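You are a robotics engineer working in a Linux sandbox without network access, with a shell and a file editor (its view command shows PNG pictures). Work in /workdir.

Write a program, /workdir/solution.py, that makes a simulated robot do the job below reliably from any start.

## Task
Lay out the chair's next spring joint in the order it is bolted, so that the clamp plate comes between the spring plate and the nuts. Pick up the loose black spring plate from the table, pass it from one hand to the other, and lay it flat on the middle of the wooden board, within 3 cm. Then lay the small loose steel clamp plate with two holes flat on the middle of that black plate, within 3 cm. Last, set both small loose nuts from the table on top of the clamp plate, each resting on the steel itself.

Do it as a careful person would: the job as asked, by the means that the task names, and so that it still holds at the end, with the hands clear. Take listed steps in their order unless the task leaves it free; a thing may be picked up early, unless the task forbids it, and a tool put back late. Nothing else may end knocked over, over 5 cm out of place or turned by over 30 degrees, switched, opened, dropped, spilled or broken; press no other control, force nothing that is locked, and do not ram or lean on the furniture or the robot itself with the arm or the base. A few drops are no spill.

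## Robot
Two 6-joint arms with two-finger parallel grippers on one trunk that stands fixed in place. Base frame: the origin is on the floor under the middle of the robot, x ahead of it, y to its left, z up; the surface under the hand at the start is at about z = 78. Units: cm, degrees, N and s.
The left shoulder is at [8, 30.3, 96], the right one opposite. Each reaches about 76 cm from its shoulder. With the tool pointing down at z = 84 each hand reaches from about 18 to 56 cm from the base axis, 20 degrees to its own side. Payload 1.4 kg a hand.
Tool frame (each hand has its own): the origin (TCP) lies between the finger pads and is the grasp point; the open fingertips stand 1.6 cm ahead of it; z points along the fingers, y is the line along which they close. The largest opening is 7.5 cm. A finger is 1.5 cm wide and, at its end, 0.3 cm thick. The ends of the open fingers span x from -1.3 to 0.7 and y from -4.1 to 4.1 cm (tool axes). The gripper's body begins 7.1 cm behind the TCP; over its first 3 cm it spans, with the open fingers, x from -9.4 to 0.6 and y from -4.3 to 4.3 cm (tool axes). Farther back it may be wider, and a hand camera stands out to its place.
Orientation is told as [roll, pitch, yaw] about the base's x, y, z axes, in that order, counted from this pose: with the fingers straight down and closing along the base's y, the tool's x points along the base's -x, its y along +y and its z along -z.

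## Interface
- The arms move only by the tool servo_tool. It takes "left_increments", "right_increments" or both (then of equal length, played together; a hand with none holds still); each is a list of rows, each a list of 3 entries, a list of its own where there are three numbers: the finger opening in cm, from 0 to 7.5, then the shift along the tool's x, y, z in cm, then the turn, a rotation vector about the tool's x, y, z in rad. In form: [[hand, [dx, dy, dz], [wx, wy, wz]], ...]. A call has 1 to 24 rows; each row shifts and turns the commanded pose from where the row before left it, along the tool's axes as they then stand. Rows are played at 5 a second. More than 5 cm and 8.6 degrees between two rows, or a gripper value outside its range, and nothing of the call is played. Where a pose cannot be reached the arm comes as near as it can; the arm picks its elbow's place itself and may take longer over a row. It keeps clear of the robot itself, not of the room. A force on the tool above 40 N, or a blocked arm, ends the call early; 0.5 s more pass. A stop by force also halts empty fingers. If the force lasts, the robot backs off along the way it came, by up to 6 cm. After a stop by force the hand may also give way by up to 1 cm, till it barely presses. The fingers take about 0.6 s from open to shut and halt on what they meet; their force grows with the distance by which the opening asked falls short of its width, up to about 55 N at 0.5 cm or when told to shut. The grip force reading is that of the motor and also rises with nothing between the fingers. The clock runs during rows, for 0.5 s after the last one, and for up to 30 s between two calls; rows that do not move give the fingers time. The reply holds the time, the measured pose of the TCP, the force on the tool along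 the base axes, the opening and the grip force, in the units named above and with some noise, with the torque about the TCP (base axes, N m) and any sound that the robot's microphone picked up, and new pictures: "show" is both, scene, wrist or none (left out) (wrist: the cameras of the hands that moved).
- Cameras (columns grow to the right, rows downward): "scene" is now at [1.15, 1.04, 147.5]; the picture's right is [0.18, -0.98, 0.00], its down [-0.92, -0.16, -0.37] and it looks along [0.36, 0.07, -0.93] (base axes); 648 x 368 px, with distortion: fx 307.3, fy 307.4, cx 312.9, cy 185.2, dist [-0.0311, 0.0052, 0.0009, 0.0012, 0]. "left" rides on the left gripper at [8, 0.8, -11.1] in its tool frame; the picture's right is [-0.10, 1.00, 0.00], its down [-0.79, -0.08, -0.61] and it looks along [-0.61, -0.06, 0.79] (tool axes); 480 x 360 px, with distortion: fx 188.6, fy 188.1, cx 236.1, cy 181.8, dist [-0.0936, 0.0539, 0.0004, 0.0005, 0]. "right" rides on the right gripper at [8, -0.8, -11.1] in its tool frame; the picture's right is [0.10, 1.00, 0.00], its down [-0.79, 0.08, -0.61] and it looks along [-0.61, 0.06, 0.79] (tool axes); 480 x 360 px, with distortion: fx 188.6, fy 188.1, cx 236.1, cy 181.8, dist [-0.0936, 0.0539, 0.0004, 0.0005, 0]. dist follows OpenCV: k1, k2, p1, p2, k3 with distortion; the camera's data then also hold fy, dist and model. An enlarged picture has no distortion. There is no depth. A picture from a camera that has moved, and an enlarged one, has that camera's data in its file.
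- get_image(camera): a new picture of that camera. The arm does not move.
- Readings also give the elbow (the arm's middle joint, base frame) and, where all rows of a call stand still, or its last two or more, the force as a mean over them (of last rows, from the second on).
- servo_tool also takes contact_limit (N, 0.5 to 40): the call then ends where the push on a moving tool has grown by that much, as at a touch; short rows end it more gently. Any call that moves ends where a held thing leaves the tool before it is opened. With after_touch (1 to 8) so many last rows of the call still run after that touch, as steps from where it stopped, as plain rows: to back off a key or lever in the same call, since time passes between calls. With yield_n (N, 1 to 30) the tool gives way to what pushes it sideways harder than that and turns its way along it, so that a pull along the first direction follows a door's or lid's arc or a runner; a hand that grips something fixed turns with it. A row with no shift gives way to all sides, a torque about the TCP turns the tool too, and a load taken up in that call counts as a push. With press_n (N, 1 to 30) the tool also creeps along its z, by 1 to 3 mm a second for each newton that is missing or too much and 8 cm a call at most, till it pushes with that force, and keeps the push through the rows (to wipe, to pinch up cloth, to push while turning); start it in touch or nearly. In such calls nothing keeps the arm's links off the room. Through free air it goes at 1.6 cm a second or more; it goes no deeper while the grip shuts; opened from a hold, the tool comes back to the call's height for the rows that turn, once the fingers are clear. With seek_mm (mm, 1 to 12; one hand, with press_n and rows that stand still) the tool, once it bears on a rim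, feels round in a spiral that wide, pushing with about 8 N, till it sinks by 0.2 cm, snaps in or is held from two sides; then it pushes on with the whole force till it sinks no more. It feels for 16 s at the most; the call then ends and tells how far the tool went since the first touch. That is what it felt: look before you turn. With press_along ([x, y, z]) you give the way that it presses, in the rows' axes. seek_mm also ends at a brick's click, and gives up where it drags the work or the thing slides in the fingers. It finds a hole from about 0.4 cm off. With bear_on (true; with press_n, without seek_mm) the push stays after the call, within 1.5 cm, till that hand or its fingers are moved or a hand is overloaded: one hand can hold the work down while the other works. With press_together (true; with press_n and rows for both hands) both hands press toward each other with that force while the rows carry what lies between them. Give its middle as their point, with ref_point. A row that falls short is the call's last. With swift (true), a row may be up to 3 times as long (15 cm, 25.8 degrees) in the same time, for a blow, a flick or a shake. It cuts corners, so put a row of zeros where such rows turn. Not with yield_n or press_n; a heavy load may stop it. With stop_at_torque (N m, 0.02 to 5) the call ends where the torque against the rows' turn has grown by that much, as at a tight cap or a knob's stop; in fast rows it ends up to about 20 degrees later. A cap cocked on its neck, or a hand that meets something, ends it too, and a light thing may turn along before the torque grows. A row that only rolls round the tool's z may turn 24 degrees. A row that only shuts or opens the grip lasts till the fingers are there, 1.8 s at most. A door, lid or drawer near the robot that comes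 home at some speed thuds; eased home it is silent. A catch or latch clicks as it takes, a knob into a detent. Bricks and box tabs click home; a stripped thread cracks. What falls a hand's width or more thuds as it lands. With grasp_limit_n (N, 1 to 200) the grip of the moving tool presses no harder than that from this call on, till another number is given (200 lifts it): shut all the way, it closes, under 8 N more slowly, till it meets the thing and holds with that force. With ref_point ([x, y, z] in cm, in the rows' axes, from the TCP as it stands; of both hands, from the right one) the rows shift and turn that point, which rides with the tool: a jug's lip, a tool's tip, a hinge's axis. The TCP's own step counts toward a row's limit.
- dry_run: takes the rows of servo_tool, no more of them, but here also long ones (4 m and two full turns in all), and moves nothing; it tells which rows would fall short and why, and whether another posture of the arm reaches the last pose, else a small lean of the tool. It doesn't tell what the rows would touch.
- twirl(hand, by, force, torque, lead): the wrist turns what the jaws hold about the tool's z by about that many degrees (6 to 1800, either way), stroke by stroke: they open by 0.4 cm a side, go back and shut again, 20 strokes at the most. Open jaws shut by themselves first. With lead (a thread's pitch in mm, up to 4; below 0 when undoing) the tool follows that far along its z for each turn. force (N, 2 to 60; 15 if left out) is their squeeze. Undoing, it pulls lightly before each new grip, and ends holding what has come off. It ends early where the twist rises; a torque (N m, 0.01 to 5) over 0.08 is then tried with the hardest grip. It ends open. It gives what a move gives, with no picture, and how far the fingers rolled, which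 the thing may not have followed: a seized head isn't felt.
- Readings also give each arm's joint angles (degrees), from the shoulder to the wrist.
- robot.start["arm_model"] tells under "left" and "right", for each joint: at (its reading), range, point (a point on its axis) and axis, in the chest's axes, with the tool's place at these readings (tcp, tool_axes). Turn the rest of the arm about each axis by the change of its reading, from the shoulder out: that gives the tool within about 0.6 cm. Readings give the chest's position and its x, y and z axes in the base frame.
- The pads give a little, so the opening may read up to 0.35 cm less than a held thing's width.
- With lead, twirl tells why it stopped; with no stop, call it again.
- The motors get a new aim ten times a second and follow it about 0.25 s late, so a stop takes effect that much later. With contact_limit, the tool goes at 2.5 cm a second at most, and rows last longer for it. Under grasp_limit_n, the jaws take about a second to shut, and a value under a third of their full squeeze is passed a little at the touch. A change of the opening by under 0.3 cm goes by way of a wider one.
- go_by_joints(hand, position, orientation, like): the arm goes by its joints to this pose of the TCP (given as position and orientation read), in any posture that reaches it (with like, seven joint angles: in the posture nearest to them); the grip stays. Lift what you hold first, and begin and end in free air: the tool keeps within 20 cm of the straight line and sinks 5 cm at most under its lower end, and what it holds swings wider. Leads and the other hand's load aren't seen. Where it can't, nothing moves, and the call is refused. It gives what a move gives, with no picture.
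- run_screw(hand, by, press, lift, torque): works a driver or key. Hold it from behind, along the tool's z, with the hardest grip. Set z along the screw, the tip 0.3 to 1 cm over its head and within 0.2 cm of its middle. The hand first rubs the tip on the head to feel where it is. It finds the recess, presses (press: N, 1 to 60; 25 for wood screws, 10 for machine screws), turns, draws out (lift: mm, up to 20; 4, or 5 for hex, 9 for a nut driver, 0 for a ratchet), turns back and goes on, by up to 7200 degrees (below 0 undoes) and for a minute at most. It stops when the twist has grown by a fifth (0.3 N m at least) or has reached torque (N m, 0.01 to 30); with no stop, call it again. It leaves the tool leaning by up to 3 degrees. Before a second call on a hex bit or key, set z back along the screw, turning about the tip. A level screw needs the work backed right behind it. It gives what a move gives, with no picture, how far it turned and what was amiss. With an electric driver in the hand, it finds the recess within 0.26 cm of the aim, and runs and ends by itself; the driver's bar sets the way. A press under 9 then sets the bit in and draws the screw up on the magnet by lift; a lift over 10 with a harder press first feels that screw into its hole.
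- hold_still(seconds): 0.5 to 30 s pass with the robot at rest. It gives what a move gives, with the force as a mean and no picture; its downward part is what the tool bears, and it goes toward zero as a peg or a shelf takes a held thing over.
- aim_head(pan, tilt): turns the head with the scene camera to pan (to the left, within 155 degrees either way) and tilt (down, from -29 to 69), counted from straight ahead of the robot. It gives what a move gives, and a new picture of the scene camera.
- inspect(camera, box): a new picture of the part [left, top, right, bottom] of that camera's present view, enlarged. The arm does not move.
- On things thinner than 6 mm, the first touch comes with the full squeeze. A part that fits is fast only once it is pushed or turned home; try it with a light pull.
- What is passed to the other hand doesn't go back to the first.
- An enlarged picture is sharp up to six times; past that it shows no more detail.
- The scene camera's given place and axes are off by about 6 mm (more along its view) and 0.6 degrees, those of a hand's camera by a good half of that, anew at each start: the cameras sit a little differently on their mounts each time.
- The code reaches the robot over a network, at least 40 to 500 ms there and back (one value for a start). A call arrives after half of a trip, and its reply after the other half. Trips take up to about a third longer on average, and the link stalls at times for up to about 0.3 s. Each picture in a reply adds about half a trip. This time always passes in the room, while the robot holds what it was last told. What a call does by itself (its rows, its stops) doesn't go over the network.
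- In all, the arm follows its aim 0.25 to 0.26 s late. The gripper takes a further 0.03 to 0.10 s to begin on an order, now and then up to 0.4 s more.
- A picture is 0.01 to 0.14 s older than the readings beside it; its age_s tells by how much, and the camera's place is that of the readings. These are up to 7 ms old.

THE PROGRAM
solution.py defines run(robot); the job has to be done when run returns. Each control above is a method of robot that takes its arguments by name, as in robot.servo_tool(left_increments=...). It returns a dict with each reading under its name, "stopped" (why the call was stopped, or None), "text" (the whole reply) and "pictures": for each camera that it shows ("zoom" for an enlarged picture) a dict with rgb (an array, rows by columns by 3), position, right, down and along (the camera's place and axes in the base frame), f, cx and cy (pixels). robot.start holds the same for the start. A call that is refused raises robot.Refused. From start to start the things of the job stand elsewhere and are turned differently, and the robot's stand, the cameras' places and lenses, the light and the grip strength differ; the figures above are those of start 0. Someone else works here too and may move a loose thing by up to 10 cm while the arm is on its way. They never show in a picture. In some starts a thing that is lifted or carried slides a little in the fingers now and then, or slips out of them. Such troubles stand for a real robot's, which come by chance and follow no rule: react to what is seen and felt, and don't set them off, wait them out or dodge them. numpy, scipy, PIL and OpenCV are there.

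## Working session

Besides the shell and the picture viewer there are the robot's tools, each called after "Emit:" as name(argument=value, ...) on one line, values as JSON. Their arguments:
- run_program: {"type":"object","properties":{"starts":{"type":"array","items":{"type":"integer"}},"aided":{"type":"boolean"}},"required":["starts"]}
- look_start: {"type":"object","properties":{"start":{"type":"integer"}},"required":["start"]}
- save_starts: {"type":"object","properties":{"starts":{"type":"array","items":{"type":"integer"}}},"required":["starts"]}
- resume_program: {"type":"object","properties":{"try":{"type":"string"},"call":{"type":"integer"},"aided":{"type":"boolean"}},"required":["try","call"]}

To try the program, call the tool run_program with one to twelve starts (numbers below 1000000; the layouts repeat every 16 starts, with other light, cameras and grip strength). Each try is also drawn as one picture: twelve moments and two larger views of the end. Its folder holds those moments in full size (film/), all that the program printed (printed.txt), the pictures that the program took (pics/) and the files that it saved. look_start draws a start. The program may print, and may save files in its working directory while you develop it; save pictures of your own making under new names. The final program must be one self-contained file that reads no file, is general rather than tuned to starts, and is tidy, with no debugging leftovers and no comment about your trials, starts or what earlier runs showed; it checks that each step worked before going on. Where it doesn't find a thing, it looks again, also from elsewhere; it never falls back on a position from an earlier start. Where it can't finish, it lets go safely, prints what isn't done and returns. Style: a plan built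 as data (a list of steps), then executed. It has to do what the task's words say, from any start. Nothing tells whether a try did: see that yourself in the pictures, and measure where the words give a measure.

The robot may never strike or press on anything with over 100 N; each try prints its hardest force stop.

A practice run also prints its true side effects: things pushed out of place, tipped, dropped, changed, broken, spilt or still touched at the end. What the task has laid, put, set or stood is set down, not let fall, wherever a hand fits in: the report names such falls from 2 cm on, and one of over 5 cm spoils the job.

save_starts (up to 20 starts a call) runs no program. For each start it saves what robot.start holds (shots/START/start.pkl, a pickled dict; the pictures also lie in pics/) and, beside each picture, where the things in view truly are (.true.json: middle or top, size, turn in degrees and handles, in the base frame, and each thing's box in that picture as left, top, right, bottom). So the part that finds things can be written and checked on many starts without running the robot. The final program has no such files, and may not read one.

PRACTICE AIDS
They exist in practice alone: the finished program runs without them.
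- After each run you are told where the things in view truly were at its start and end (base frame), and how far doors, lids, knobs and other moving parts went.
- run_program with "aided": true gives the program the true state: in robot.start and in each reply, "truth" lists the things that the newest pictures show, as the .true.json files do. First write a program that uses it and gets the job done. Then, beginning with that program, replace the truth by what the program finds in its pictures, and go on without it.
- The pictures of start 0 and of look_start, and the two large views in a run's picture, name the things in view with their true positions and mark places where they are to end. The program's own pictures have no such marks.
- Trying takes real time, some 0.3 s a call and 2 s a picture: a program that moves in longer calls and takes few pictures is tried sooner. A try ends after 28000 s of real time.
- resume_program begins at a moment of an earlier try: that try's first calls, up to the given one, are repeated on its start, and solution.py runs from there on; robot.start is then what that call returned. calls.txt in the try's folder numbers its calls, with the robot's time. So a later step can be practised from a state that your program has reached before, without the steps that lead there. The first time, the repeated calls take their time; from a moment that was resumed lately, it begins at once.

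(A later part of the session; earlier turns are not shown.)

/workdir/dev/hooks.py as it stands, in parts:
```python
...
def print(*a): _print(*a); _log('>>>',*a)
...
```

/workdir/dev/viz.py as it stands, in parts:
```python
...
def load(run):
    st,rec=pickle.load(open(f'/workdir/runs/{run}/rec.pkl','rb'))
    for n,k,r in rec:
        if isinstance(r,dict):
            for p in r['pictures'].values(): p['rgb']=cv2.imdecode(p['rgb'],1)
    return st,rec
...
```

```bash
cd /workdir && cat dev/hooks.py dev/build.sh dev/viz.py dev/replay.py dev/mont.py; ls runs/005_start0 runs/005_start0/film; cat runs/005_start0/log.txt | head -120
```

```text
# ======== development logging only
import pickle as _pk, traceback as _tb
np.set_printoptions(precision=2,suppress=True,linewidth=200)
_LOG=[]; _REC=[]
def _log(*a): _LOG.append(' '.join(str(x) for x in a))
def _P(p): return f"{p[:3,3]}{Rotation.from_matrix(p[:3,:3]).as_euler('xyz',degrees=True).round(1)}"
def _T(t): return 'None' if t is None else t.kind.name+_P(t.pose)
def _nz(): return sum(1 for r in _REC if r[0]=='inspect')-1
class _Rec:
    def __init__(s,r): s._r=r; s.start=r.start; s.Refused=r.Refused
    def __getattr__(s,n):
        def f(**k):
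            try: r=getattr(s._r,n)(**k)
            except s.Refused as e: _REC.append((n,k,str(e))); raise
            _REC.append((n,k,dict(r,pictures={c:dict(p,rgb=cv2.imencode('.png',p['rgb'])[1]) for c,p in (r.get('pictures') or {}).items()})))
            extra=[l for l in r['text'].split('\n') if n=='servo_tool' and not l.startswith(('left','right','time','chest','head'))]
            if extra: _log('   !!',extra)
            if n=='inspect' and r.get('truth') and k['camera']!='scene': _log('      truth',[(t['name'][-9:],t['centre'],t['yaw'],t['tilt']) for t in r['truth'] if 'plate' in t['name'] or 'nut' in t['name']])
            return r
        return f
def _wrap(o,n,after):
    g=o[n] if isinstance(o,dict) else getattr(o,n)
    def f(*a,**k):
        r=g(*a,**k); after(r,*a,**k); return r
    o.__setitem__(n,f) if isinstance(o,dict) else setattr(o,n,f)
_wrap(Hand,'go',lambda r,h,t,*a,**k:_log(f'  #{len(_REC)} t{_REC[-1][2]["time"]}',h.name[0],'go',_P(t),'err',h.position-t[:3,3],'lag',h.lag,'F',_REC[-1][2][h.name+'_wrist_force'],'w',h.width))
_wrap(Hand,'set_opening',lambda r,h,o,*a,**k:_log(f'  #{len(_REC)}',h.name[0],'GRIP',round(o,2),'w',h.width,'N',_REC[-1][2][h.name+'_gripper_force'],_P(h.pose)))
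_wrap(Hand,'look',lambda r,h,*a,**k:_log(f'    z{_nz()}',h.name[0],'look',_P(h.pose),'off',h.offset,np.degrees(turn_vector(h.twist)).round(1)))
_wrap(Hand,'measure_fingers',lambda r,h,*a:_log(f'    z{_nz()}',h.name[0],'FINGERS',h.knows_its_fingers,h.mount[:3,3]))
_wrap(Job,'sight',lambda r,*a,**k:_log('    sight',_T(r)))
_wrap(Job,'choose_grasp',lambda r,*a,**k:_log('  GRASP',r.hand.name,r.turn,r.lean,r.behind))
_wrap(Scene,'survey',lambda r,s,*a,**k:_log(f'SURVEY z{_nz()}',s.height_error and round(s.height_error,2),*[_T(t) for t in list(s.things.values())+s.nuts]))
_wrap(globals(),'match_nut',lambda r,*a,**k:_log(f'      nut? z{_nz()} {r[0]:.2f}',_T(r[1])))
_wrap(globals(),'fit_outline',lambda r,v,t,reach,fr=None,*a,**k:fr is IN_THE_AIR and _log('    AIR',_T(r)))
_print=print
def print(*a): _print(*a); _log('>>>',*a)
_run=run
def run(robot):
    try: _run(_Rec(robot))
    except Exception: _log(_tb.format_exc()); raise
    finally:
        if type(robot).__name__!='Replay':
            open('log.txt','w').write('\n'.join(_LOG)+'\n'); _pk.dump((robot.start,_REC),open('rec.pkl','wb'))
cd /workdir; cat dev/main.py dev/hooks.py > solution.py; python -c "import solution"
import sys,pickle,time; sys.path.insert(0,'/workdir/dev')
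from main import *
from mont import mont
np.set_printoptions(precision=2,suppress=True,linewidth=170)
def draw(view,things,img=None):
    im=np.clip(view.rgb[...,::-1],0,255).astype(np.uint8).copy() if img is None else cv2.cvtColor(np.clip(img,0,255).astype(np.uint8),cv2.COLOR_GRAY2BGR)
    for t in things:
        if t is None: continue
        pts,n=outline(view,corners(t.kind),t.pose)
        for p in view.project(apply(t.pose,pts)): cv2.circle(im,tuple(int(round(x)) for x in p),1,(0,255,0),-1)
    return im
def load(run):
    st,rec=pickle.load(open(f'/workdir/runs/{run}/rec.pkl','rb'))
    for n,k,r in rec:
        if isinstance(r,dict):
            for p in r['pictures'].values(): p['rgb']=cv2.imdecode(p['rgb'],1)
    return st,rec
def zooms(run): return [r['pictures']['zoom'] for n,k,r in load(run)[1] if n=='inspect']
if __name__=='__main__':
    # viz.py RUN COLS WIDTH z z z
    Z=zooms(sys.argv[1]); ims=[]
    for k in sys.argv[4:]:
        im=Z[int(k)]['rgb'][...,::-1].copy(); cv2.putText(im,'z'+k,(4,16),0,.6,(0,255,255),2); ims.append(im)
    mont(ims,int(sys.argv[2]),w=int(sys.argv[3]) or None)
"""replay(run): feeds a run's recorded replies to that run's own solution; returns (module, captured calls [(fn, z, args, result)])"""
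import sys,importlib.util,copy; sys.path.insert(0,'/workdir/dev')
from viz import *
import main
class Replay:
    class Refused(Exception): pass
    def __init__(s,run): s.start,s.rec=load(run); s.i=0
    def __getattr__(s,n):
        def f(**k):
            m,_,r=s.rec[s.i]; s.i+=1; assert m==n,(s.i,m,n)
            if isinstance(r,str): raise s.Refused(r)
            return r
        return f
def conv(x):
    n=type(x).__name__
    if n=='Kind': return {k.name:k for k in(BOARD,SPRING,CLAMP,NUT)}[x.name]
    if n=='Thing': return Thing(conv(x.kind),x.pose.copy())
    if n=='View': v=View.__new__(View); v.__dict__.update(x.__dict__); v.pose=x.pose.copy(); return v
    if n in('list','tuple'): return type(x)(conv(y) for y in x)
    return x
def replay(run,fns=('fit_outline','match_nut','find_box','find_fingertips')):
    import os
    cache=f'/workdir/runs/{run}/cap.pkl'
    if os.path.exists(cache): return [(a,b,conv(c),conv(d)) for a,b,c,d in pickle.load(open(cache,'rb'))]
    sp=importlib.util.spec_from_file_location('sol',f'/workdir/runs/{run}/solution.py'); m=importlib.util.module_from_spec(sp); sys.modules['sol']=m; sp.loader.exec_module(m)
    m._print=lambda *a:None; cap=[]
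    for fn in fns:
        if fn in m.__dict__: m._wrap(m.__dict__,fn,lambda r,*a,fn=fn,**k:cap.append((fn,m._nz(),conv(a),conv(r))))
    try: m.run(Replay(run))
    except Exception as e: print('replay ended:',repr(e))
    pickle.dump(cap,open(cache,'wb'))
    return cap
import sys,cv2,numpy as np
def mont(files,cols,out='/tmp/m.png',w=None,label=True):
    ims=[cv2.imread(f) if isinstance(f,str) else f for f in files]
    if w: ims=[cv2.resize(i,(w,int(i.shape[0]*w/i.shape[1])),interpolation=cv2.INTER_AREA) for i in ims]
    H=max(i.shape[0] for i in ims);W=max(i.shape[1] for i in ims)
    rows=-(-len(ims)//cols); M=np.zeros((rows*H,cols*W,3),np.uint8)
    for k,i in enumerate(ims):
        r,c=divmod(k,cols); M[r*H:r*H+i.shape[0],c*W:c*W+i.shape[1]]=i
        if label and isinstance(files[k],str): cv2.putText(M,'/'.join(files[k].split('/')[-3::2])[:-4],(c*W+3,r*H+12),0,0.4,(0,255,255),1)
    cv2.imwrite(out,M)
if __name__=='__main__':
    mont(sys.argv[3:],int(sys.argv[1]),w=int(sys.argv[2]) or None)
runs/005_start0:
calls.txt
cap.pkl
film
film.png
log.txt
pics
printed.txt
rec.pkl
solution.py

runs/005_start0/film:
00_0s.png
01_12s.png
02_23s.png
03_40s.png
04_52s.png
05_71s.png
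06_82s.png
07_100s.png
08_112s.png
09_132s.png
10_148s.png
11_172s.png
  #1 t1.9 l go [24. 47. 94.][  0. -10.   0.] err [-0.03  0.05  0.  ] lag [ 0.03 -0.05 -0.  ] F [3.1, 1.5, 0.0] w 7.5
  #2 t5.9 r go [ 24. -47.  94.][  0. -10.   0.] err [-0.21  0.02 -0.08] lag [ 0.21 -0.02  0.08] F [0.2, 1.6, 0.1] w 7.5
      nut? z4 0.81 nut[39.55 28.41 78.28][ 0.  0. 35.]
      nut? z4 0.77 nut[44.51 23.47 78.28][ 0.  0. 35.]
SURVEY z4 -0.39 board[39.78  8.56 78.9 ][ 0.  -0.  90.2] spring plate[ 36.77 -15.39  78.3 ][0. 0. 0.] clamp plate[30.97 20.73 78.2 ][ 0.   0.  89.9] nut[39.55 28.41 78.28][ 0.  0. 35.] nut[44.51 23.47 78.28][ 0.  0. 35.]
>>> pass the spring plate over and lay it on the board
  GRASP right 0 40 4.5
  #9 t12.4 r go [ 39. -30.  84.][  0. -15.   0.] err [-0.27 -0.02  0.11] lag [ 0.27  0.02 -0.11] F [-6.0, -0.4, 0.1] w 7.5
      truth [('ing plate', [36.9, -15.1, 78.3], 0.0, 0), ('amp plate', [31.3, 21.2, 78.2], 0.0, 0)]
    z5 r FINGERS True [-7.59 -0.66 12.96]
  #11 t14.4 r go [ 32.27 -15.39  83.7 ][ -0. -40.   0.] err [ 0.03  0.1  -0.15] lag [-0.03 -0.1   0.15] F [3.0, 2.6, -0.3] w 7.5
      truth [('ing plate', [36.9, -15.1, 78.3], 0.0, 0), ('amp plate', [31.3, 21.2, 78.2], 0.0, 0)]
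    z6 r look [ 32.39 -16.16  83.26][ -1.5 -39.6  -0.3] off [ 0.1  -0.86 -0.29] [-0.9 -0.1 -1.9]
    sight spring plate[ 36.84 -15.39  78.3 ][-0.  0.  0.]
  #13 t16.3 r go [ 32.34 -15.39  80.4 ][  0. -40.   0.] err [ 0.27 -0.27  1.24] lag [-0.29  0.17 -0.8 ] F [1.6, 0.2, 1.6] w 7.5
      truth [('ing plate', [36.9, -15.1, 78.3], 0.0, 0), ('amp plate', [31.3, 21.2, 78.2], 0.0, 0)]
    z7 r look [ 32.69 -15.7   81.7 ][ -0.  -40.4  -0.9] off [ 0.18 -0.91 -0.23] [-0.8 -0.1 -2. ]
    sight spring plate[ 36.87 -15.39  78.3 ][-0.  0.  0.]
>>>   setback: the right arm fell short of its goal
  #16 t18.1 r go [ 32.69 -15.71  82.7 ][ -0.  -40.4  -0.9] err [ 0.    0.   -1.01] lag [-0.62  0.49 -0.8 ] F [0.2, -0.3, 1.1] w 7.5
  #17 t19.8 r go [ 32.69 -15.71  82.7 ][ -0.  -40.4  -0.9] err [-0.37 -0.27  0.66] lag [-0.24  0.76 -0.8 ] F [0.6, 0.8, -2.3] w 7.5
  #18 t23.0 r go [ 24. -47.  94.][  0. -10.   0.] err [ 0.58 -0.32  2.04] lag [-0.58  0.32 -0.8 ] F [-4.5, 3.0, -3.3] w 7.5
      nut? z12 0.75 nut[44.51 23.44 78.28][ 0.  0. 35.]
      nut? z12 0.81 nut[39.55 28.38 78.28][ 0.  0. 35.]
SURVEY z12 -0.39 board[39.78  8.55 78.9 ][ 0.  -0.  90.3] spring plate[ 36.76 -15.39  78.3 ][  -0.   -0. -180.] clamp plate[30.97 20.72 78.2 ][ 0.  0. 90.] nut[44.51 23.44 78.28][ 0.  0. 35.] nut[39.55 28.38 78.28][ 0.  0. 35.]
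>>> pass the spring plate over and lay it on the board
  GRASP right 180 40 4.5
  #24 t28.6 r go [ 32.26 -15.39  83.7 ][ -0. -40.   0.] err [-0.08 -0.66  1.78] lag [ 0.08  0.66 -0.8 ] F [-1.4, -3.0, 0.1] w 7.5
      truth [('ing plate', [36.9, -15.1, 78.3], 0.0, 0), ('amp plate', [31.3, 21.2, 78.2], 0.0, 0)]
    z13 r look [ 32.07 -16.04  85.41][ -0.6 -38.9   0.8] off [ 0.06 -0.89 -0.3 ] [-0.9 -0.  -2. ]
    sight spring plate[ 36.84 -15.4   78.3 ][  0.  -0. 180.]
  #26 t31.0 r go [ 32.34 -15.4   80.4 ][ -0. -40.  -0.] err [0.53 0.29 1.38] lag [-0.45  0.38 -0.8 ] F [0.7, -0.1, 1.3] w 7.5
      truth [('ing plate', [36.9, -15.1, 78.3], 0.0, 0), ('amp plate', [31.3, 21.2, 78.2], 0.0, 0)]
    z14 r look [ 32.98 -15.1   81.82][  0.  -39.5   0.3] off [ 0.18 -0.88 -0.26] [-0.9  0.  -2. ]
    sight spring plate[ 36.87 -15.38  78.3 ][  0.  -0. 180.]
>>>   setback: the right arm fell short of its goal
  #29 t33.0 r go [ 32.74 -15.22  82.7 ][ -0.1 -39.4   0.4] err [ 0.    0.   -1.27] lag [-0.8   0.21 -0.8 ] F [1.0, -0.4, 1.9] w 7.5
  #30 t34.5 r go [ 32.74 -15.22  82.7 ][ -0.1 -39.4   0.4] err [-0.29 -0.16  0.35] lag [-0.51  0.37 -0.8 ] F [1.4, -0.8, -2.7] w 7.5
  #31 t37.7 r go [ 24. -47.  94.][  0. -10.   0.] err [0.6  0.11 1.54] lag [-0.6  -0.11 -0.8 ] F [-4.2, 2.7, -3.6] w 7.5
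      nut? z19 0.81 nut[39.55 28.41 78.28][ 0.  0. 35.]
      nut? z19 0.78 nut[44.51 23.47 78.28][ 0.  0. 35.]
SURVEY z19 -0.39 board[39.79  8.55 78.9 ][ 0.  -0.  90.3] spring plate[ 36.77 -15.38  78.3 ][ 0.  0. -0.] clamp plate[30.98 20.74 78.2 ][ 0.  0. 90.] nut[39.55 28.41 78.28][ 0.  0. 35.] nut[44.51 23.47 78.28][ 0.  0. 35.]
>>> pass the spring plate over and lay it on the board
  GRASP right 0 40 4.5
  #37 t43.3 r go [ 32.27 -15.38  83.7 ][  0. -40.  -0.] err [ 0.43 -0.33  1.4 ] lag [-0.43  0.33 -0.8 ] F [-1.1, -2.4, 1.0] w 7.5
      truth [('ing plate', [36.9, -15.1, 78.3], 0.0, 0), ('amp plate', [31.3, 21.2, 78.2], 0.0, 0)]
    z20 r look [ 32.61 -15.73  85.08][ -0.2 -39.7   0.2] off [ 0.08 -0.91 -0.28] [-0.8 -0.  -1.9]
    sight spring plate[ 36.84 -15.4   78.3 ][-0.   0.   0.1]
  #39 t45.7 r go [ 32.34 -15.4   80.4 ][ -0.  -40.    0.1] err [0.46 0.28 1.18] lag [-0.8   0.05 -0.8 ] F [0.3, 0.2, 2.6] w 7.5
      truth [('ing plate', [36.9, -15.1, 78.3], 0.0, 0), ('amp plate', [31.3, 21.2, 78.2], 0.0, 0)]
    z21 r look [ 32.9  -15.12  81.6 ][  0.3 -40.4  -0.1] off [ 0.19 -0.9  -0.25] [-0.9 -0.1 -2. ]
    sight spring plate[ 36.86 -15.38  78.3 ][-0.  0.  0.]
>>>   setback: the right arm fell short of its goal
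  #42 t47.5 r go [ 32.89 -15.12  82.7 ][  0.3 -40.4  -0.1] err [ 0.   -0.   -1.11] lag [-0.8  -0.21 -0.8 ] F [0.6, -0.7, 2.2] w 7.5
  #43 t49.2 r go [ 32.89 -15.12  82.7 ][  0.2 -40.4  -0.1] err [ 0.13 -0.15  0.55] lag [-0.8  -0.06 -0.8 ] F [-0.8, 0.6, -2.2] w 7.5
  #44 t52.4 r go [ 24. -47.  94.][  0. -10.   0.] err [0.97 0.4  2.17] lag [-0.8 -0.4 -0.8] F [-2.6, 1.3, -2.2] w 7.5
      nut? z26 0.81 nut[39.55 28.41 78.28][ 0.  0. 35.]
      nut? z26 0.77 nut[44.51 23.47 78.28][ 0.  0. 35.]
SURVEY z26 -0.39 board[39.79  8.55 78.9 ][ 0.  -0.  90.2] spring plate[ 36.76 -15.39  78.3 ][  -0.   -0. -180.] clamp plate[30.98 20.73 78.2 ][ 0.  0. 90.] nut[39.55 28.41 78.28][ 0.  0. 35.] nut[44.51 23.47 78.28][ 0.  0. 35.]
>>> pass the spring plate over and lay it on the board
  GRASP right 180 40 4.5
  #50 t58.0 r go [ 32.26 -15.39  83.7 ][ -0. -40.   0.] err [ 1.   -0.15  1.78] lag [-0.8   0.15 -0.8 ] F [1.4, -1.7, 0.8] w 7.5
      truth [('ing plate', [36.9, -15.1, 78.3], 0.0, 0), ('amp plate', [31.3, 21.2, 78.2], 0.0, 0)]
    z27 r look [ 33.17 -15.53  85.43][ -0.4 -39.7   0.4] off [ 0.09 -0.9  -0.3 ] [-0.9 -0.  -2. ]
    sight spring plate[ 36.83 -15.4   78.3 ][   0.   -0. -180.]
>>>   setback: the right arm fell short of its goal
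  #53 t61.2 r go [ 32.9  -15.16  82.7 ][ -0.  -40.    0.1] err [-0.2  -0.02 -1.14] lag [-0.8  -0.07 -0.8 ] F [0.5, -1.3, 2.1] w 7.5
  #54 t62.5 r go [ 32.7  -15.19  82.7 ][ -0.1 -40.    0.2] err [ 0.07 -0.12 -0.48] lag [-0.8   0.06 -0.32] F [-1.8, -3.1, -1.3] w 7.5
  #55 t65.7 r go [ 24. -47.  94.][  0. -10.   0.] err [0.84 0.31 0.89] lag [-0.8  -0.31 -0.8 ] F [-4.8, 3.7, -3.7] w 7.5
      nut? z32 0.80 nut[39.55 28.41 78.28][ 0.  0. 35.]
      nut? z32 0.77 nut[44.51 23.47 78.28][ 0.  0. 35.]
SURVEY z32 -0.39 board[39.79  8.56 78.9 ][ 0.  -0.  90.3] spring plate[ 36.77 -15.38  78.3 ][ -0.  -0. 180.] clamp plate[30.98 20.73 78.2 ][ 0.  0. 90.] nut[39.55 28.41 78.28][ 0.  0. 35.] nut[44.51 23.47 78.28][ 0.  0. 35.]
>>> pass the spring plate over and lay it on the board
  GRASP right 180 40 4.5
  #61 t71.3 r go [ 32.27 -15.38  83.7 ][  0. -40.  -0.] err [ 0.73 -0.22  0.5 ] lag [-0.73  0.22 -0.5 ] F [-2.0, -3.2, 1.2] w 7.5
      truth [('ing plate', [36.9, -15.1, 78.3], 0.0, 0), ('amp plate', [31.3, 21.2, 78.2], 0.0, 0)]
    z33 r look [ 33.02 -15.62  84.2 ][ -0.7 -39.5   0.4] off [ 0.1  -0.92 -0.29] [-0.8 -0.1 -1.9]
    sight spring plate[ 36.84 -15.4   78.3 ][   0.    -0.  -179.9]
  #63 t73.5 r go [ 32.34 -15.4   80.4 ][  0.  -40.    0.1] err [0.59 0.27 0.93] lag [-0.8  -0.05 -0.8 ] F [0.2, 0.6, 1.6] w 7.5
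      truth [('ing plate', [36.9, -15.1, 78.3], 0.0, 0), ('amp plate', [31.3, 21.2, 78.2], 0.0, 0)]
    z34 r look [ 32.98 -15.12  81.36][ -0.  -40.1  -0.1] off [ 0.14 -0.9  -0.26] [-0.9 -0.  -2. ]
    sight spring plate[ 36.87 -15.39  78.3 ][   0.   -0. -180.]
>>>   setback: the right arm fell short of its goal
  #66 t75.3 r go [ 32.98 -15.11  82.7 ][ -0.  -40.1  -0.1] err [-0.03 -0.   -1.42] lag [-0.8  -0.33 -0.8 ] F [-0.5, -0.5, 1.7] w 7.5
  #67 t76.9 r go [ 32.95 -15.11  82.7 ][ -0.1 -40.1  -0.1] err [ 0.19 -0.17 -0.07] lag [-0.8  -0.16 -0.73] F [-0.4, -0.1, -2.4] w 7.5
  #68 t80.0 r go [ 24. -47.  94.][  0. -10.   0.] err [1.16 0.67 1.36] lag [-0.8  -0.67 -0.8 ] F [-1.2, 2.3, -1.9] w 7.5
      nut? z39 0.80 nut[39.55 28.41 78.28][ 0.  0. 35.]
      nut? z39 0.77 nut[44.51 23.47 78.28][ 0.  0. 35.]
SURVEY z39 -0.39 board[39.79  8.56 78.9 ][ 0.  -0.  90.2] spring plate[ 36.76 -15.39  78.3 ][  -0.   -0. -180.] clamp plate[30.98 20.73 78.2 ][ 0.  0. 90.] nut[39.55 28.41 78.28][ 0.  0. 35.] nut[44.51 23.47 78.28][ 0.  0. 35.]
>>> pass the spring plate over and lay it on the board
  GRASP right 180 40 4.5
  #74 t85.6 r go [ 32.26 -15.39  83.7 ][ -0. -40.   0.] err [ 0.84 -0.08  0.95] lag [-0.8   0.08 -0.8 ] F [-2.0, -2.9, -0.2] w 7.5
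      truth [('ing plate', [36.9, -15.1, 78.3], 0.0, 0), ('amp plate', [31.3, 21.2, 78.2], 0.0, 0)]
    z40 r look [ 33.01 -15.49  84.63][ -1.  -39.    0.6] off [ 0.06 -0.92 -0.29] [-0.9 -0.  -2. ]
    sight spring plate[ 36.84 -15.4   78.3 ][   0.   -0. -180.]
  #76 t88.1 r go [ 32.34 -15.4   80.4 ][ -0. -40.   0.] err [0.61 0.44 0.64] lag [-0.8  -0.36 -0.8 ] F [-0.6, -0.9, 3.2] w 7.5
      truth [('ing plate', [36.9, -15.1, 78.3], 0.0, 0), ('amp plate', [31.3, 21.2, 78.2], 0.0, 0)]
    z41 r look [ 33.08 -14.95  81.08][ -0.3 -39.8   0. ] off [ 0.19 -0.92 -0.24] [-0.8 -0.1 -2. ]
    sight spring plate[ 36.87 -15.39  78.3 ][   0.    -0.  -179.9]
  #78 t89.7 r go [ 32.37 -15.39  79.2 ][ -0.  -40.    0.1] err [0.58 0.13 0.68] lag [-0.8 -0.5 -0.8] F [-0.9, 0.7, 2.3] w 7.5
      truth [('ing plate', [36.9, -15.1, 78.3], 0.0, 0), ('amp plate', [31.3, 21.2, 78.2], 0.0, 0)]
    z42 r look [ 32.88 -15.11  79.89][ -0.1 -40.   -0.1] off [ 0.11 -0.77 -0.23] [-0.8 -0.1 -1.8]
    sight spring plate[ 36.87 -15.39  78.3 ][   0.    -0.  -179.9]
  #80 t90.9 r go [ 32.37 -15.39  79.2 ][  0.  -40.    0.1] err [ 0.6  -0.05  0.6 ] lag [-0.8  -0.45 -0.8 ] F [0.2, 1.1, 2.2] w 7.5
  #81 t91.9 r go [ 32.37 -15.39  79.2 ][  0.  -40.    0.1] err [ 0.59 -0.04  0.6 ] lag [-0.8  -0.41 -0.8 ] F [-0.6, 1.5, 1.4] w 7.5
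  #82 t92.8 r go [ 32.37 -15.39  79.2 ][  0.  -40.    0.1] err [ 0.59 -0.05  0.6 ] lag [-0.8  -0.36 -0.8 ] F [0.2, 1.2, 1.1] w 7.5
  #83 t94.8 r go [ 32.37 -15.39  77.85][  0.  -40.    0.1] err [0.65 0.05 0.77] lag [-0.8 -0.4 -0.8] F [-0.6, -0.5, 1.9] w 7.5
  #84 t95.7 r go [ 32.37 -15.39  77.85][  0.  -40.    0.1] err [0.73 0.03 0.77] lag [-0.8  -0.44 -0.8 ] F [-0.6, 1.0, 2.2] w 7.5
  #85 t96.7 r go [ 32.37 -15.39  77.85][  0.  -40.    0.1] err [0.73 0.02 0.76] lag [-0.8  -0.46 -0.8 ] F [-0.4, 0.3, 3.5] w 7.5
  #86 r GRIP 0 w 0.01 N 42.1 [ 33.25 -15.2   78.68][  0.1 -40.7  -0.4]
>>>   setback: the fingers closed to 0.01 cm, not on the spring plate
  #87 r GRIP 1.21 w 1.17 N 0.0 [ 33.25 -15.3   78.69][ -0.2 -40.7  -0.2]
  #88 t102.9 r go [ 33.25 -15.3   82.7 ][ -0.2 -40.7  -0.2] err [ 0.23 -0.2  -0.02] lag [-0.8  -0.26 -0.78] F [-0.1, -0.1, -2.7] w 1.18
  #89 t106.1 r go [ 24. -47.  94.][  0. -10.   0.] err [1.13 0.7  1.55] lag [-0.8 -0.7 -0.8] F [-2.0, 2.1, -2.6] w 1.18
      nut? z47 0.81 nut[39.55 28.41 78.28][ 0.  0. 35.]
      nut? z47 0.78 nut[44.51 23.47 78.28][ 0.  0. 35.]
SURVEY z47 -0.39 board[39.79  8.55 78.9 ][ 0.   0.  90.2] spring plate[ 36.84 -15.51  78.3 ][  -0.    -0.  -179.2] clamp plate[30.98 20.73 78.2 ][ 0.  0. 90.] nut[39.55 28.41 78.28][ 0.  0. 35.] nut[44.51 23.47 78.28][ 0.  0. 35.]
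>>> pass the spring plate over and lay it on the board
  GRASP right 180 40 4.5
  #95 t111.7 r go [ 32.34 -15.58  83.7 ][  0.  -40.    0.8] err [0.93 0.07 1.09] lag [-0.8  -0.07 -0.8 ] F [-2.4, -3.4, -0.5] w 7.5
```

View /workdir/runs/005_start0/film.png

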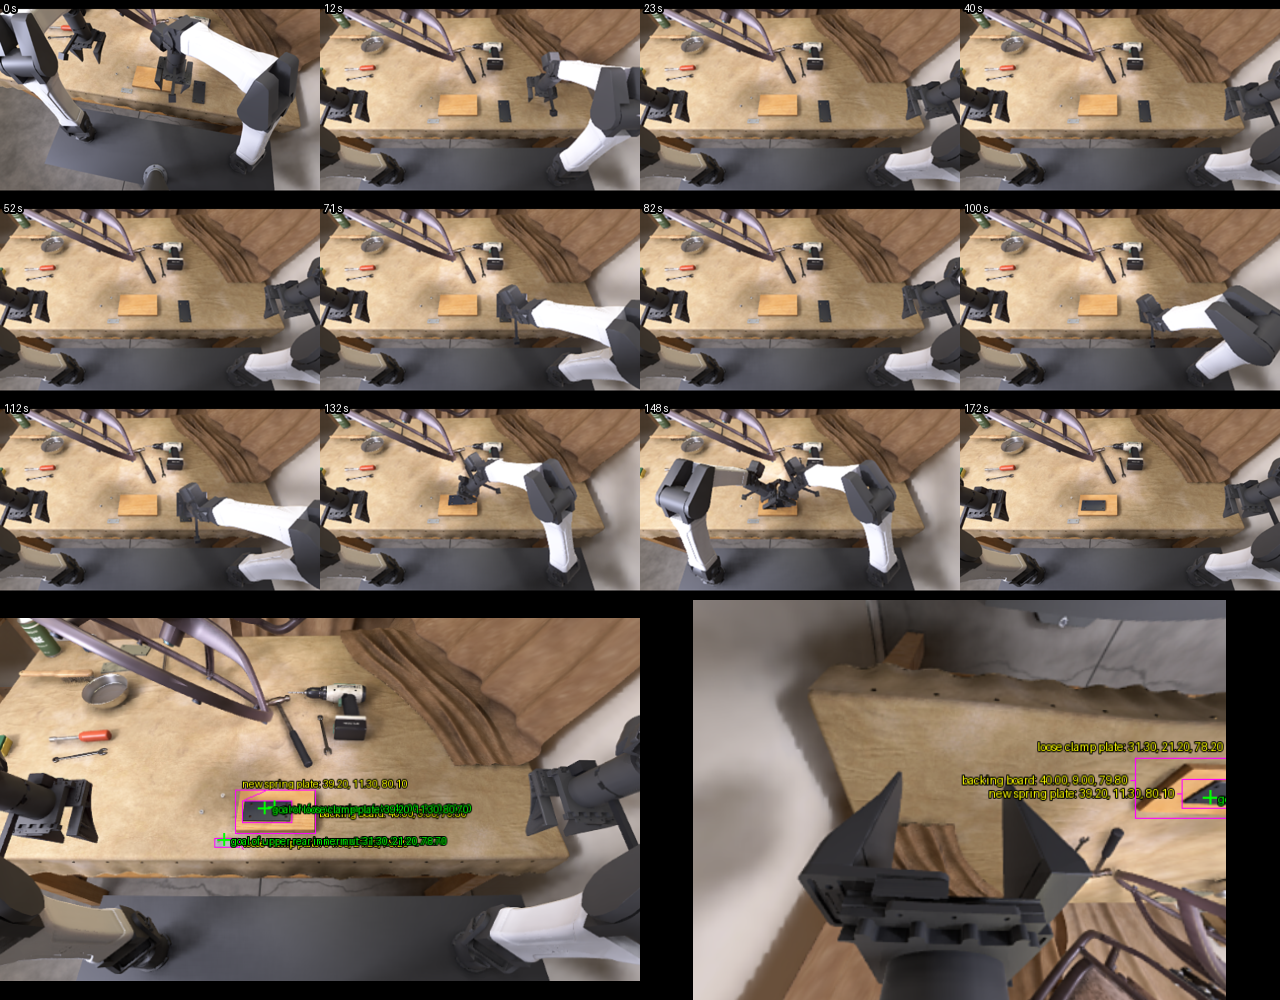

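```bash
cd /workdir && tail -n +120 runs/005_start0/log.txt | cut -c1-220; python - <<'E'
import sys; sys.path.insert(0,'dev')
from viz import *
st,rec=load('005_start0')
for i,(n,k,r) in enumerate(rec[:18]):
    if n=='servo_tool' and 'reach' in r['text']: print(i,r['text']); 
E
```

```text
  #95 t111.7 r go [ 32.34 -15.58  83.7 ][  0.  -40.    0.8] err [0.93 0.07 1.09] lag [-0.8  -0.07 -0.8 ] F [-2.4, -3.4, -0.5] w 7.5
      truth [('ing plate', [37.0, -15.2, 78.3], 1.0, 0), ('amp plate', [31.3, 21.2, 78.2], 0.0, 0)]
    z48 r look [ 33.23 -15.61  84.73][ -1.  -38.9   1.4] off [ 0.08 -0.88 -0.29] [-0.8  0.  -1.9]
    sight spring plate[ 36.91 -15.53  78.3 ][   0.    -0.  -179.2]
  #97 t114.2 r go [ 32.41 -15.59  80.4 ][  0.  -40.    0.8] err [0.6  0.35 0.66] lag [-0.8  -0.42 -0.8 ] F [-0.2, -0.2, 1.7] w 7.5
      truth [('ing plate', [37.0, -15.2, 78.3], 1.0, 0), ('amp plate', [31.3, 21.2, 78.2], 0.0, 0)]
    z49 r look [ 33.11 -15.26  81.08][ -0.4 -39.5   1. ] off [ 0.17 -0.9  -0.26] [-0.9  0.  -2. ]
    sight spring plate[ 36.95 -15.52  78.3 ][   0.    -0.  -179.2]
  #99 t115.8 r go [ 32.45 -15.58  79.2 ][  0.  -40.    0.8] err [0.62 0.08 0.71] lag [-0.8 -0.5 -0.8] F [-0.8, 1.3, 1.7] w 7.5
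      truth [('ing plate', [37.0, -15.2, 78.3], 1.0, 0), ('amp plate', [31.3, 21.2, 78.2], 0.0, 0)]
    z50 r look [ 33.   -15.36  79.92][ -0.2 -39.6   0.9] off [ 0.09 -0.76 -0.26] [-0.8  0.1 -1.8]
    sight spring plate[ 36.96 -15.51  78.3 ][   0.    -0.  -179.1]
  #101 t117.0 r go [ 32.46 -15.58  79.2 ][ -0.  -40.    0.9] err [ 0.61 -0.11  0.62] lag [-0.8  -0.39 -0.8 ] F [0.5, 1.8, 1.2] w 7.5
  #102 t117.9 r go [ 32.46 -15.58  79.2 ][ -0.  -40.    0.9] err [ 0.61 -0.01  0.66] lag [-0.8  -0.39 -0.8 ] F [1.3, 1.2, 1.0] w 7.5
  #103 t118.9 r go [ 32.46 -15.58  79.2 ][ -0.  -40.    0.9] err [ 0.61 -0.01  0.65] lag [-0.8  -0.38 -0.8 ] F [-0.5, 0.5, 2.0] w 7.5
  #104 t120.8 r go [ 32.46 -15.58  77.85][ -0.  -40.    0.9] err [ 0.63 -0.01  0.66] lag [-0.8  -0.37 -0.8 ] F [-0.5, 0.3, 3.4] w 7.5
  #105 t121.8 r go [ 32.46 -15.58  77.85][ -0.  -40.    0.9] err [ 0.63 -0.01  0.65] lag [-0.8  -0.36 -0.8 ] F [-0.4, 0.2, 3.2] w 7.5
  #106 t122.8 r go [ 32.46 -15.58  77.85][ -0.  -40.    0.9] err [ 0.62 -0.02  0.65] lag [-0.8  -0.33 -0.8 ] F [-0.4, -1.0, 2.5] w 7.5
  #107 r GRIP 0 w 5.77 N 55.0 [ 33.11 -15.61  78.51][ -0.3 -40.    0.7]
  #108 t126.9 r go [ 33.11 -15.61  82.7 ][ -0.3 -40.    0.7] err [-0.13 -0.35 -0.26] lag [-0.67  0.02 -0.54] F [0.5, 0.1, -3.7] w 5.77
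  #109 t132.3 r go [39.79  4.05 82.7 ][ -0. -40.  90.] err [ 1.39 -0.25  0.94] lag [-0.8   0.25 -0.8 ] F [-4.8, -3.5, -1.6] w 5.77
      truth [('ing plate', [41.2, 7.5, 82.6], 89.0, 7), ('amp plate', [31.3, 21.2, 78.2], 0.0, 0), ('outer nut', [40.0, 29.0, 78.3], -90.0, 0)]
    z51 r look [41.02  3.58 83.24][  2.1 -36.8  87.4] off [-0.07 -0.97 -0.66] [-2.6  1.4 -1.8]
  #111 t133.7 r go [39.79  4.05 82.7 ][ -0. -40.  90.] err [ 0.46  0.   -0.74] lag [-0.8   0.25 -0.06] F [5.4, 1.8, -2.0] w 5.77
  #112 t136.3 l go [44.  32.5 84. ][  0. -15.   0.] err [-0.17  0.06  0.22] lag [ 0.17 -0.06 -0.22] F [-1.0, 1.0, 0.6] w 7.5
      truth [('ing plate', [40.4, 8.0, 81.3], 90.0, 6), ('amp plate', [31.3, 21.2, 78.2], 0.0, 0), ('outer nut', [40.0, 29.0, 78.3], -90.0, 0), ('inner nut', [45.0, 24.0, 78.3], -90.0, 0), ('ut driver', [65.8, 71.8, 79.5
    z52 l FINGERS True [-6.89  0.83 12.63]
  #114 t139.9 l go [39.79 21.05 87.35][  0. -40. -90.] err [-0.09  0.25  0.01] lag [ 0.09 -0.25 -0.01] F [-5.5, -0.6, -0.2] w 7.5
  #115 t141.6 l go [39.79 16.05 85.85][  0. -40. -90.] err [0.28 0.03 0.62] lag [-0.28 -0.03 -0.62] F [1.8, 1.2, 1.3] w 7.5
      truth [('ing plate', [40.4, 8.0, 81.3], 90.0, 6), ('amp plate', [31.3, 21.2, 78.2], 0.0, 0)]
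    z53 l look [39.72 15.98 86.15][ -2.6 -41.  -87.2] off [-0.36 -0.09 -0.31] [-0.4  2.8  0.9]
    AIR spring plate[40.03  5.23 81.04][ -1.7  -0.6 -90. ]
  #117 t144.8 l go [40.07 11.24 82.33][ -2.2 -40.6 -88.6] err [ 0.04  0.   -0.05] lag [-0.32 -0.03 -0.56] F [0.4, 1.3, 1.9] w 7.5
      truth [('ing plate', [40.3, 8.0, 81.3], 90.0, 7), ('amp plate', [31.3, 21.2, 78.2], 0.0, 0)]
    z54 l look [40.19 11.47 82.2 ][ -1.3 -40.6 -89.3] off [-0.28  0.13 -0.38] [0.1 2.8 0.9]
    AIR spring plate[40.03  5.15 81.17][ -1.6  -1.9 -89.6]
  #119 t146.4 l go [40.   10.36 81.54][ -2.1 -41.9 -88.2] err [-0.02  0.2  -0.2 ] lag [-0.3  -0.23 -0.37] F [0.9, -0.2, 0.7] w 7.5
      truth [('ing plate', [40.3, 8.0, 81.3], 90.0, 7), ('amp plate', [31.3, 21.2, 78.2], 0.0, 0)]
    z55 l look [40.   10.63 81.3 ][ -1.  -41.5 -88.6] off [-0.26  0.2  -0.43] [0.2 2.8 1. ]
    AIR spring plate[40.01  5.08 81.24][ -1.2  -2.5 -89.4]
  #121 t147.9 l go [39.95  9.54 80.39][ -1.7 -42.4 -88.3] err [ 0.11 -0.03  0.01] lag [-0.42 -0.2  -0.38] F [0.5, 0.9, 1.4] w 7.5
  #122 l GRIP 0 w 5.79 N 54.7 [40.01  9.47 80.45][ -0.7 -42.3 -88.6]
  #123 r GRIP 7.5 w 7.48 N 0.0 [40.31  4.37 82.26][  1.1 -38.8  89.1]
  #124 t154.0 r go [40.31 -0.63 84.26][  1.1 -38.8  89.1] err [0.68 0.55 0.58] lag [-0.8  -0.3  -0.64] F [0.9, 1.8, -1.0] w 7.48
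  #125 t158.1 r go [ 24. -47.  94.][  0. -10.   0.] err [1.17 0.52 1.39] lag [-0.8  -0.52 -0.8 ] F [-0.8, 2.8, -1.5] w 7.48
  #126 t159.7 l go [39.77 13.05 82.7 ][ -0.  -40.  -89.8] err [-0.6   0.07 -0.73] lag [ 0.6  -0.07  0.73] F [-0.7, -0.2, -3.5] w 5.79
      truth [('ing plate', [39.3, 11.3, 82.8], 89.0, 5), ('amp plate', [31.3, 21.2, 78.2], 0.0, 0)]
    z56 l look [39.   12.81 81.97][ -1.9 -39.8 -88.8] off [-0.44 -0.12 -0.42] [-0.1  2.9  0.7]
>>>   setback: the board is not where it was
  #128 t161.7 l go [39.   12.81 79.8 ][ -1.9 -39.8 -88.8] err [-0.09  0.02  0.32] lag [ 0.09 -0.02 -0.32] F [-1.1, -0.9, 1.0] w 5.79
  #129 l GRIP 6.99 w 7.0 N 0.0 [38.91 12.85 80.1 ][ -1.9 -39.8 -88.8]
  #130 t165.0 l go [38.91 12.85 82.7 ][ -1.9 -39.8 -88.8] err [-0.39  0.12 -0.81] lag [ 0.48 -0.14  0.49] F [-0.1, -0.2, -1.3] w 7.0
  #131 t166.2 l go [38.52 12.96 82.7 ][ -3.3 -39.4 -88. ] err [ 0.09 -0.04 -0.  ] lag [ 0.39 -0.09  0.49] F [-2.3, 0.6, -2.4] w 7.0
  #132 t169.7 l go [24. 47. 94.][  0. -10.   0.] err [-0.08 -0.19  0.06] lag [ 0.08  0.19 -0.06] F [-3.0, -2.0, -1.5] w 7.0
      nut? z61 0.81 nut[39.55 28.41 78.28][ 0.  0. 35.]
      nut? z61 0.78 nut[44.51 23.47 78.28][ 0.  0. 35.]
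SURVEY z61 -0.39 board[39.79  8.54 78.9 ][ 0.   0.  90.2] spring plate[38.97 10.92 80.1 ][ 0.   0.  89.5] clamp plate[30.98 20.73 78.2 ][ 0.  0. 90.] nut[39.55 28.41 78.28][ 0.  0. 35.] nut[44.51 23.47 78.28][ 0.  0. 35.
>>> not done: pass the spring plate over and lay it on the board
>>> not done: lay the clamp plate on the spring plate
>>> not done: set the first nut on the clamp plate
>>> not done: set the second nut on the clamp plate
12 time: 16.3
left_position: [24.23, 47.02, 95.6]
left_orientation: [0.0, -9.5, 0.3]
left_wrist_force: [1.7, 1.9, 1.0]
left_torque: [0.0, 0.02, 0.0]
left_gripper_width: 7.5
left_gripper_force: 0.1
left_joint angles: [-40.6, -4.2, 0.0, 113.1, 63.8, 83.9, -40.0]
left_elbow: [6.24, 30.18, 122.5]
right_position: [31.93, -14.83, 83.47]
right_orientation: [1.1, -40.3, 0.4]
right_wrist_force: [1.6, 0.2, 1.6]
right_torque: [-0.04, -0.03, 0.01]
right_gripper_width: 7.5
right_gripper_force: 0.0
right_joint angles: [38.6, -1.8, 0.0, 148.8, -1.2, 112.6, 30.7]
right_elbow: [6.78, -29.2, 122.19]
right hand out of reach, approached as far as the arm can: row 5 (row 5: the arm would meet the robot's body; short by 0.6 cm and 0.0 degrees)
right joints allow a turn about the tool's z of: [90.0, -160.0]
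chest position: [0.01, -0.01, 96.0]
chest axes: [[1.0, 0.0, 0.0], [0.0, 1.0, 0.0], [0.0, 0.0, 1.0]]
head pan, tilt: [0.0, 60.1]
14 time: 17.3
left_position: [24.22, 47.02, 95.6]
left_orientation: [0.0, -9.5, 0.3]
left_wrist_force: [1.2, 1.4, 0.9]
left_torque: [0.0, 0.07, 0.01]
left_gripper_width: 7.5
left_gripper_force: 0.0
left_joint angles: [-40.7, -4.2, 0.0, 113.1, 63.8, 83.9, -40.0]
left_elbow: [6.24, 30.18, 122.5]
right_position: [31.93, -14.84, 83.46]
right_orientation: [1.1, -40.3, 0.4]
right_wrist_force: [-0.1, 0.1, 1.3]
right_torque: [-0.07, 0.03, -0.03]
right_gripper_width: 7.5
right_gripper_force: 0.1
right_joint angles: [38.6, -1.8, 0.0, 148.8, -1.2, 112.6, 30.7]
right_elbow: [6.78, -29.2, 122.19]
right hand out of reach, approached as far as the arm can: row 1 (row 1: the arm would meet the robot's body; short by 0.6 cm and 0.0 degrees)
right joints allow a turn about the tool's z of: [90.0, -160.0]
chest position: [0.01, -0.01, 96.0]
chest axes: [[1.0, 0.0, 0.0], [0.0, 1.0, 0.0], [0.0, 0.0, 1.0]]
head pan, tilt: [0.0, 60.1]
15 time: 18.1
left_position: [24.22, 47.02, 95.59]
left_orientation: [0.0, -9.5, 0.3]
left_wrist_force: [3.0, 0.7, 1.0]
left_torque: [0.03, 0.06, 0.01]
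left_gripper_width: 7.5
left_gripper_force: 0.0
left_joint angles: [-40.7, -4.2, 0.0, 113.1, 63.8, 83.9, -40.0]
left_elbow: [6.24, 30.18, 122.5]
right_position: [31.93, -14.84, 83.46]
right_orientation: [1.1, -40.3, 0.4]
right_wrist_force: [0.2, -0.3, 1.1]
right_torque: [-0.03, 0.02, -0.06]
right_gripper_width: 7.5
right_gripper_force: 0.0
right_joint angles: [38.6, -1.8, 0.0, 148.8, -1.2, 112.6, 30.7]
right_elbow: [6.78, -29.2, 122.19]
right hand out of reach, approached as far as the arm can: row 1 (row 1: the arm would meet the robot's body; short by 0.5 cm and 0.0 degrees)
right joints allow a turn about the tool's z of: [90.0, -160.0]
chest position: [0.01, -0.01, 96.0]
chest axes: [[1.0, 0.0, 0.0], [0.0, 1.0, 0.0], [0.0, 0.0, 1.0]]
head pan, tilt: [0.0, 60.1]
```

```bash
cd /workdir && python dev/viz.py 005_start0 3 480 50 51 53 54 55 56
```

```text
(no output)
```

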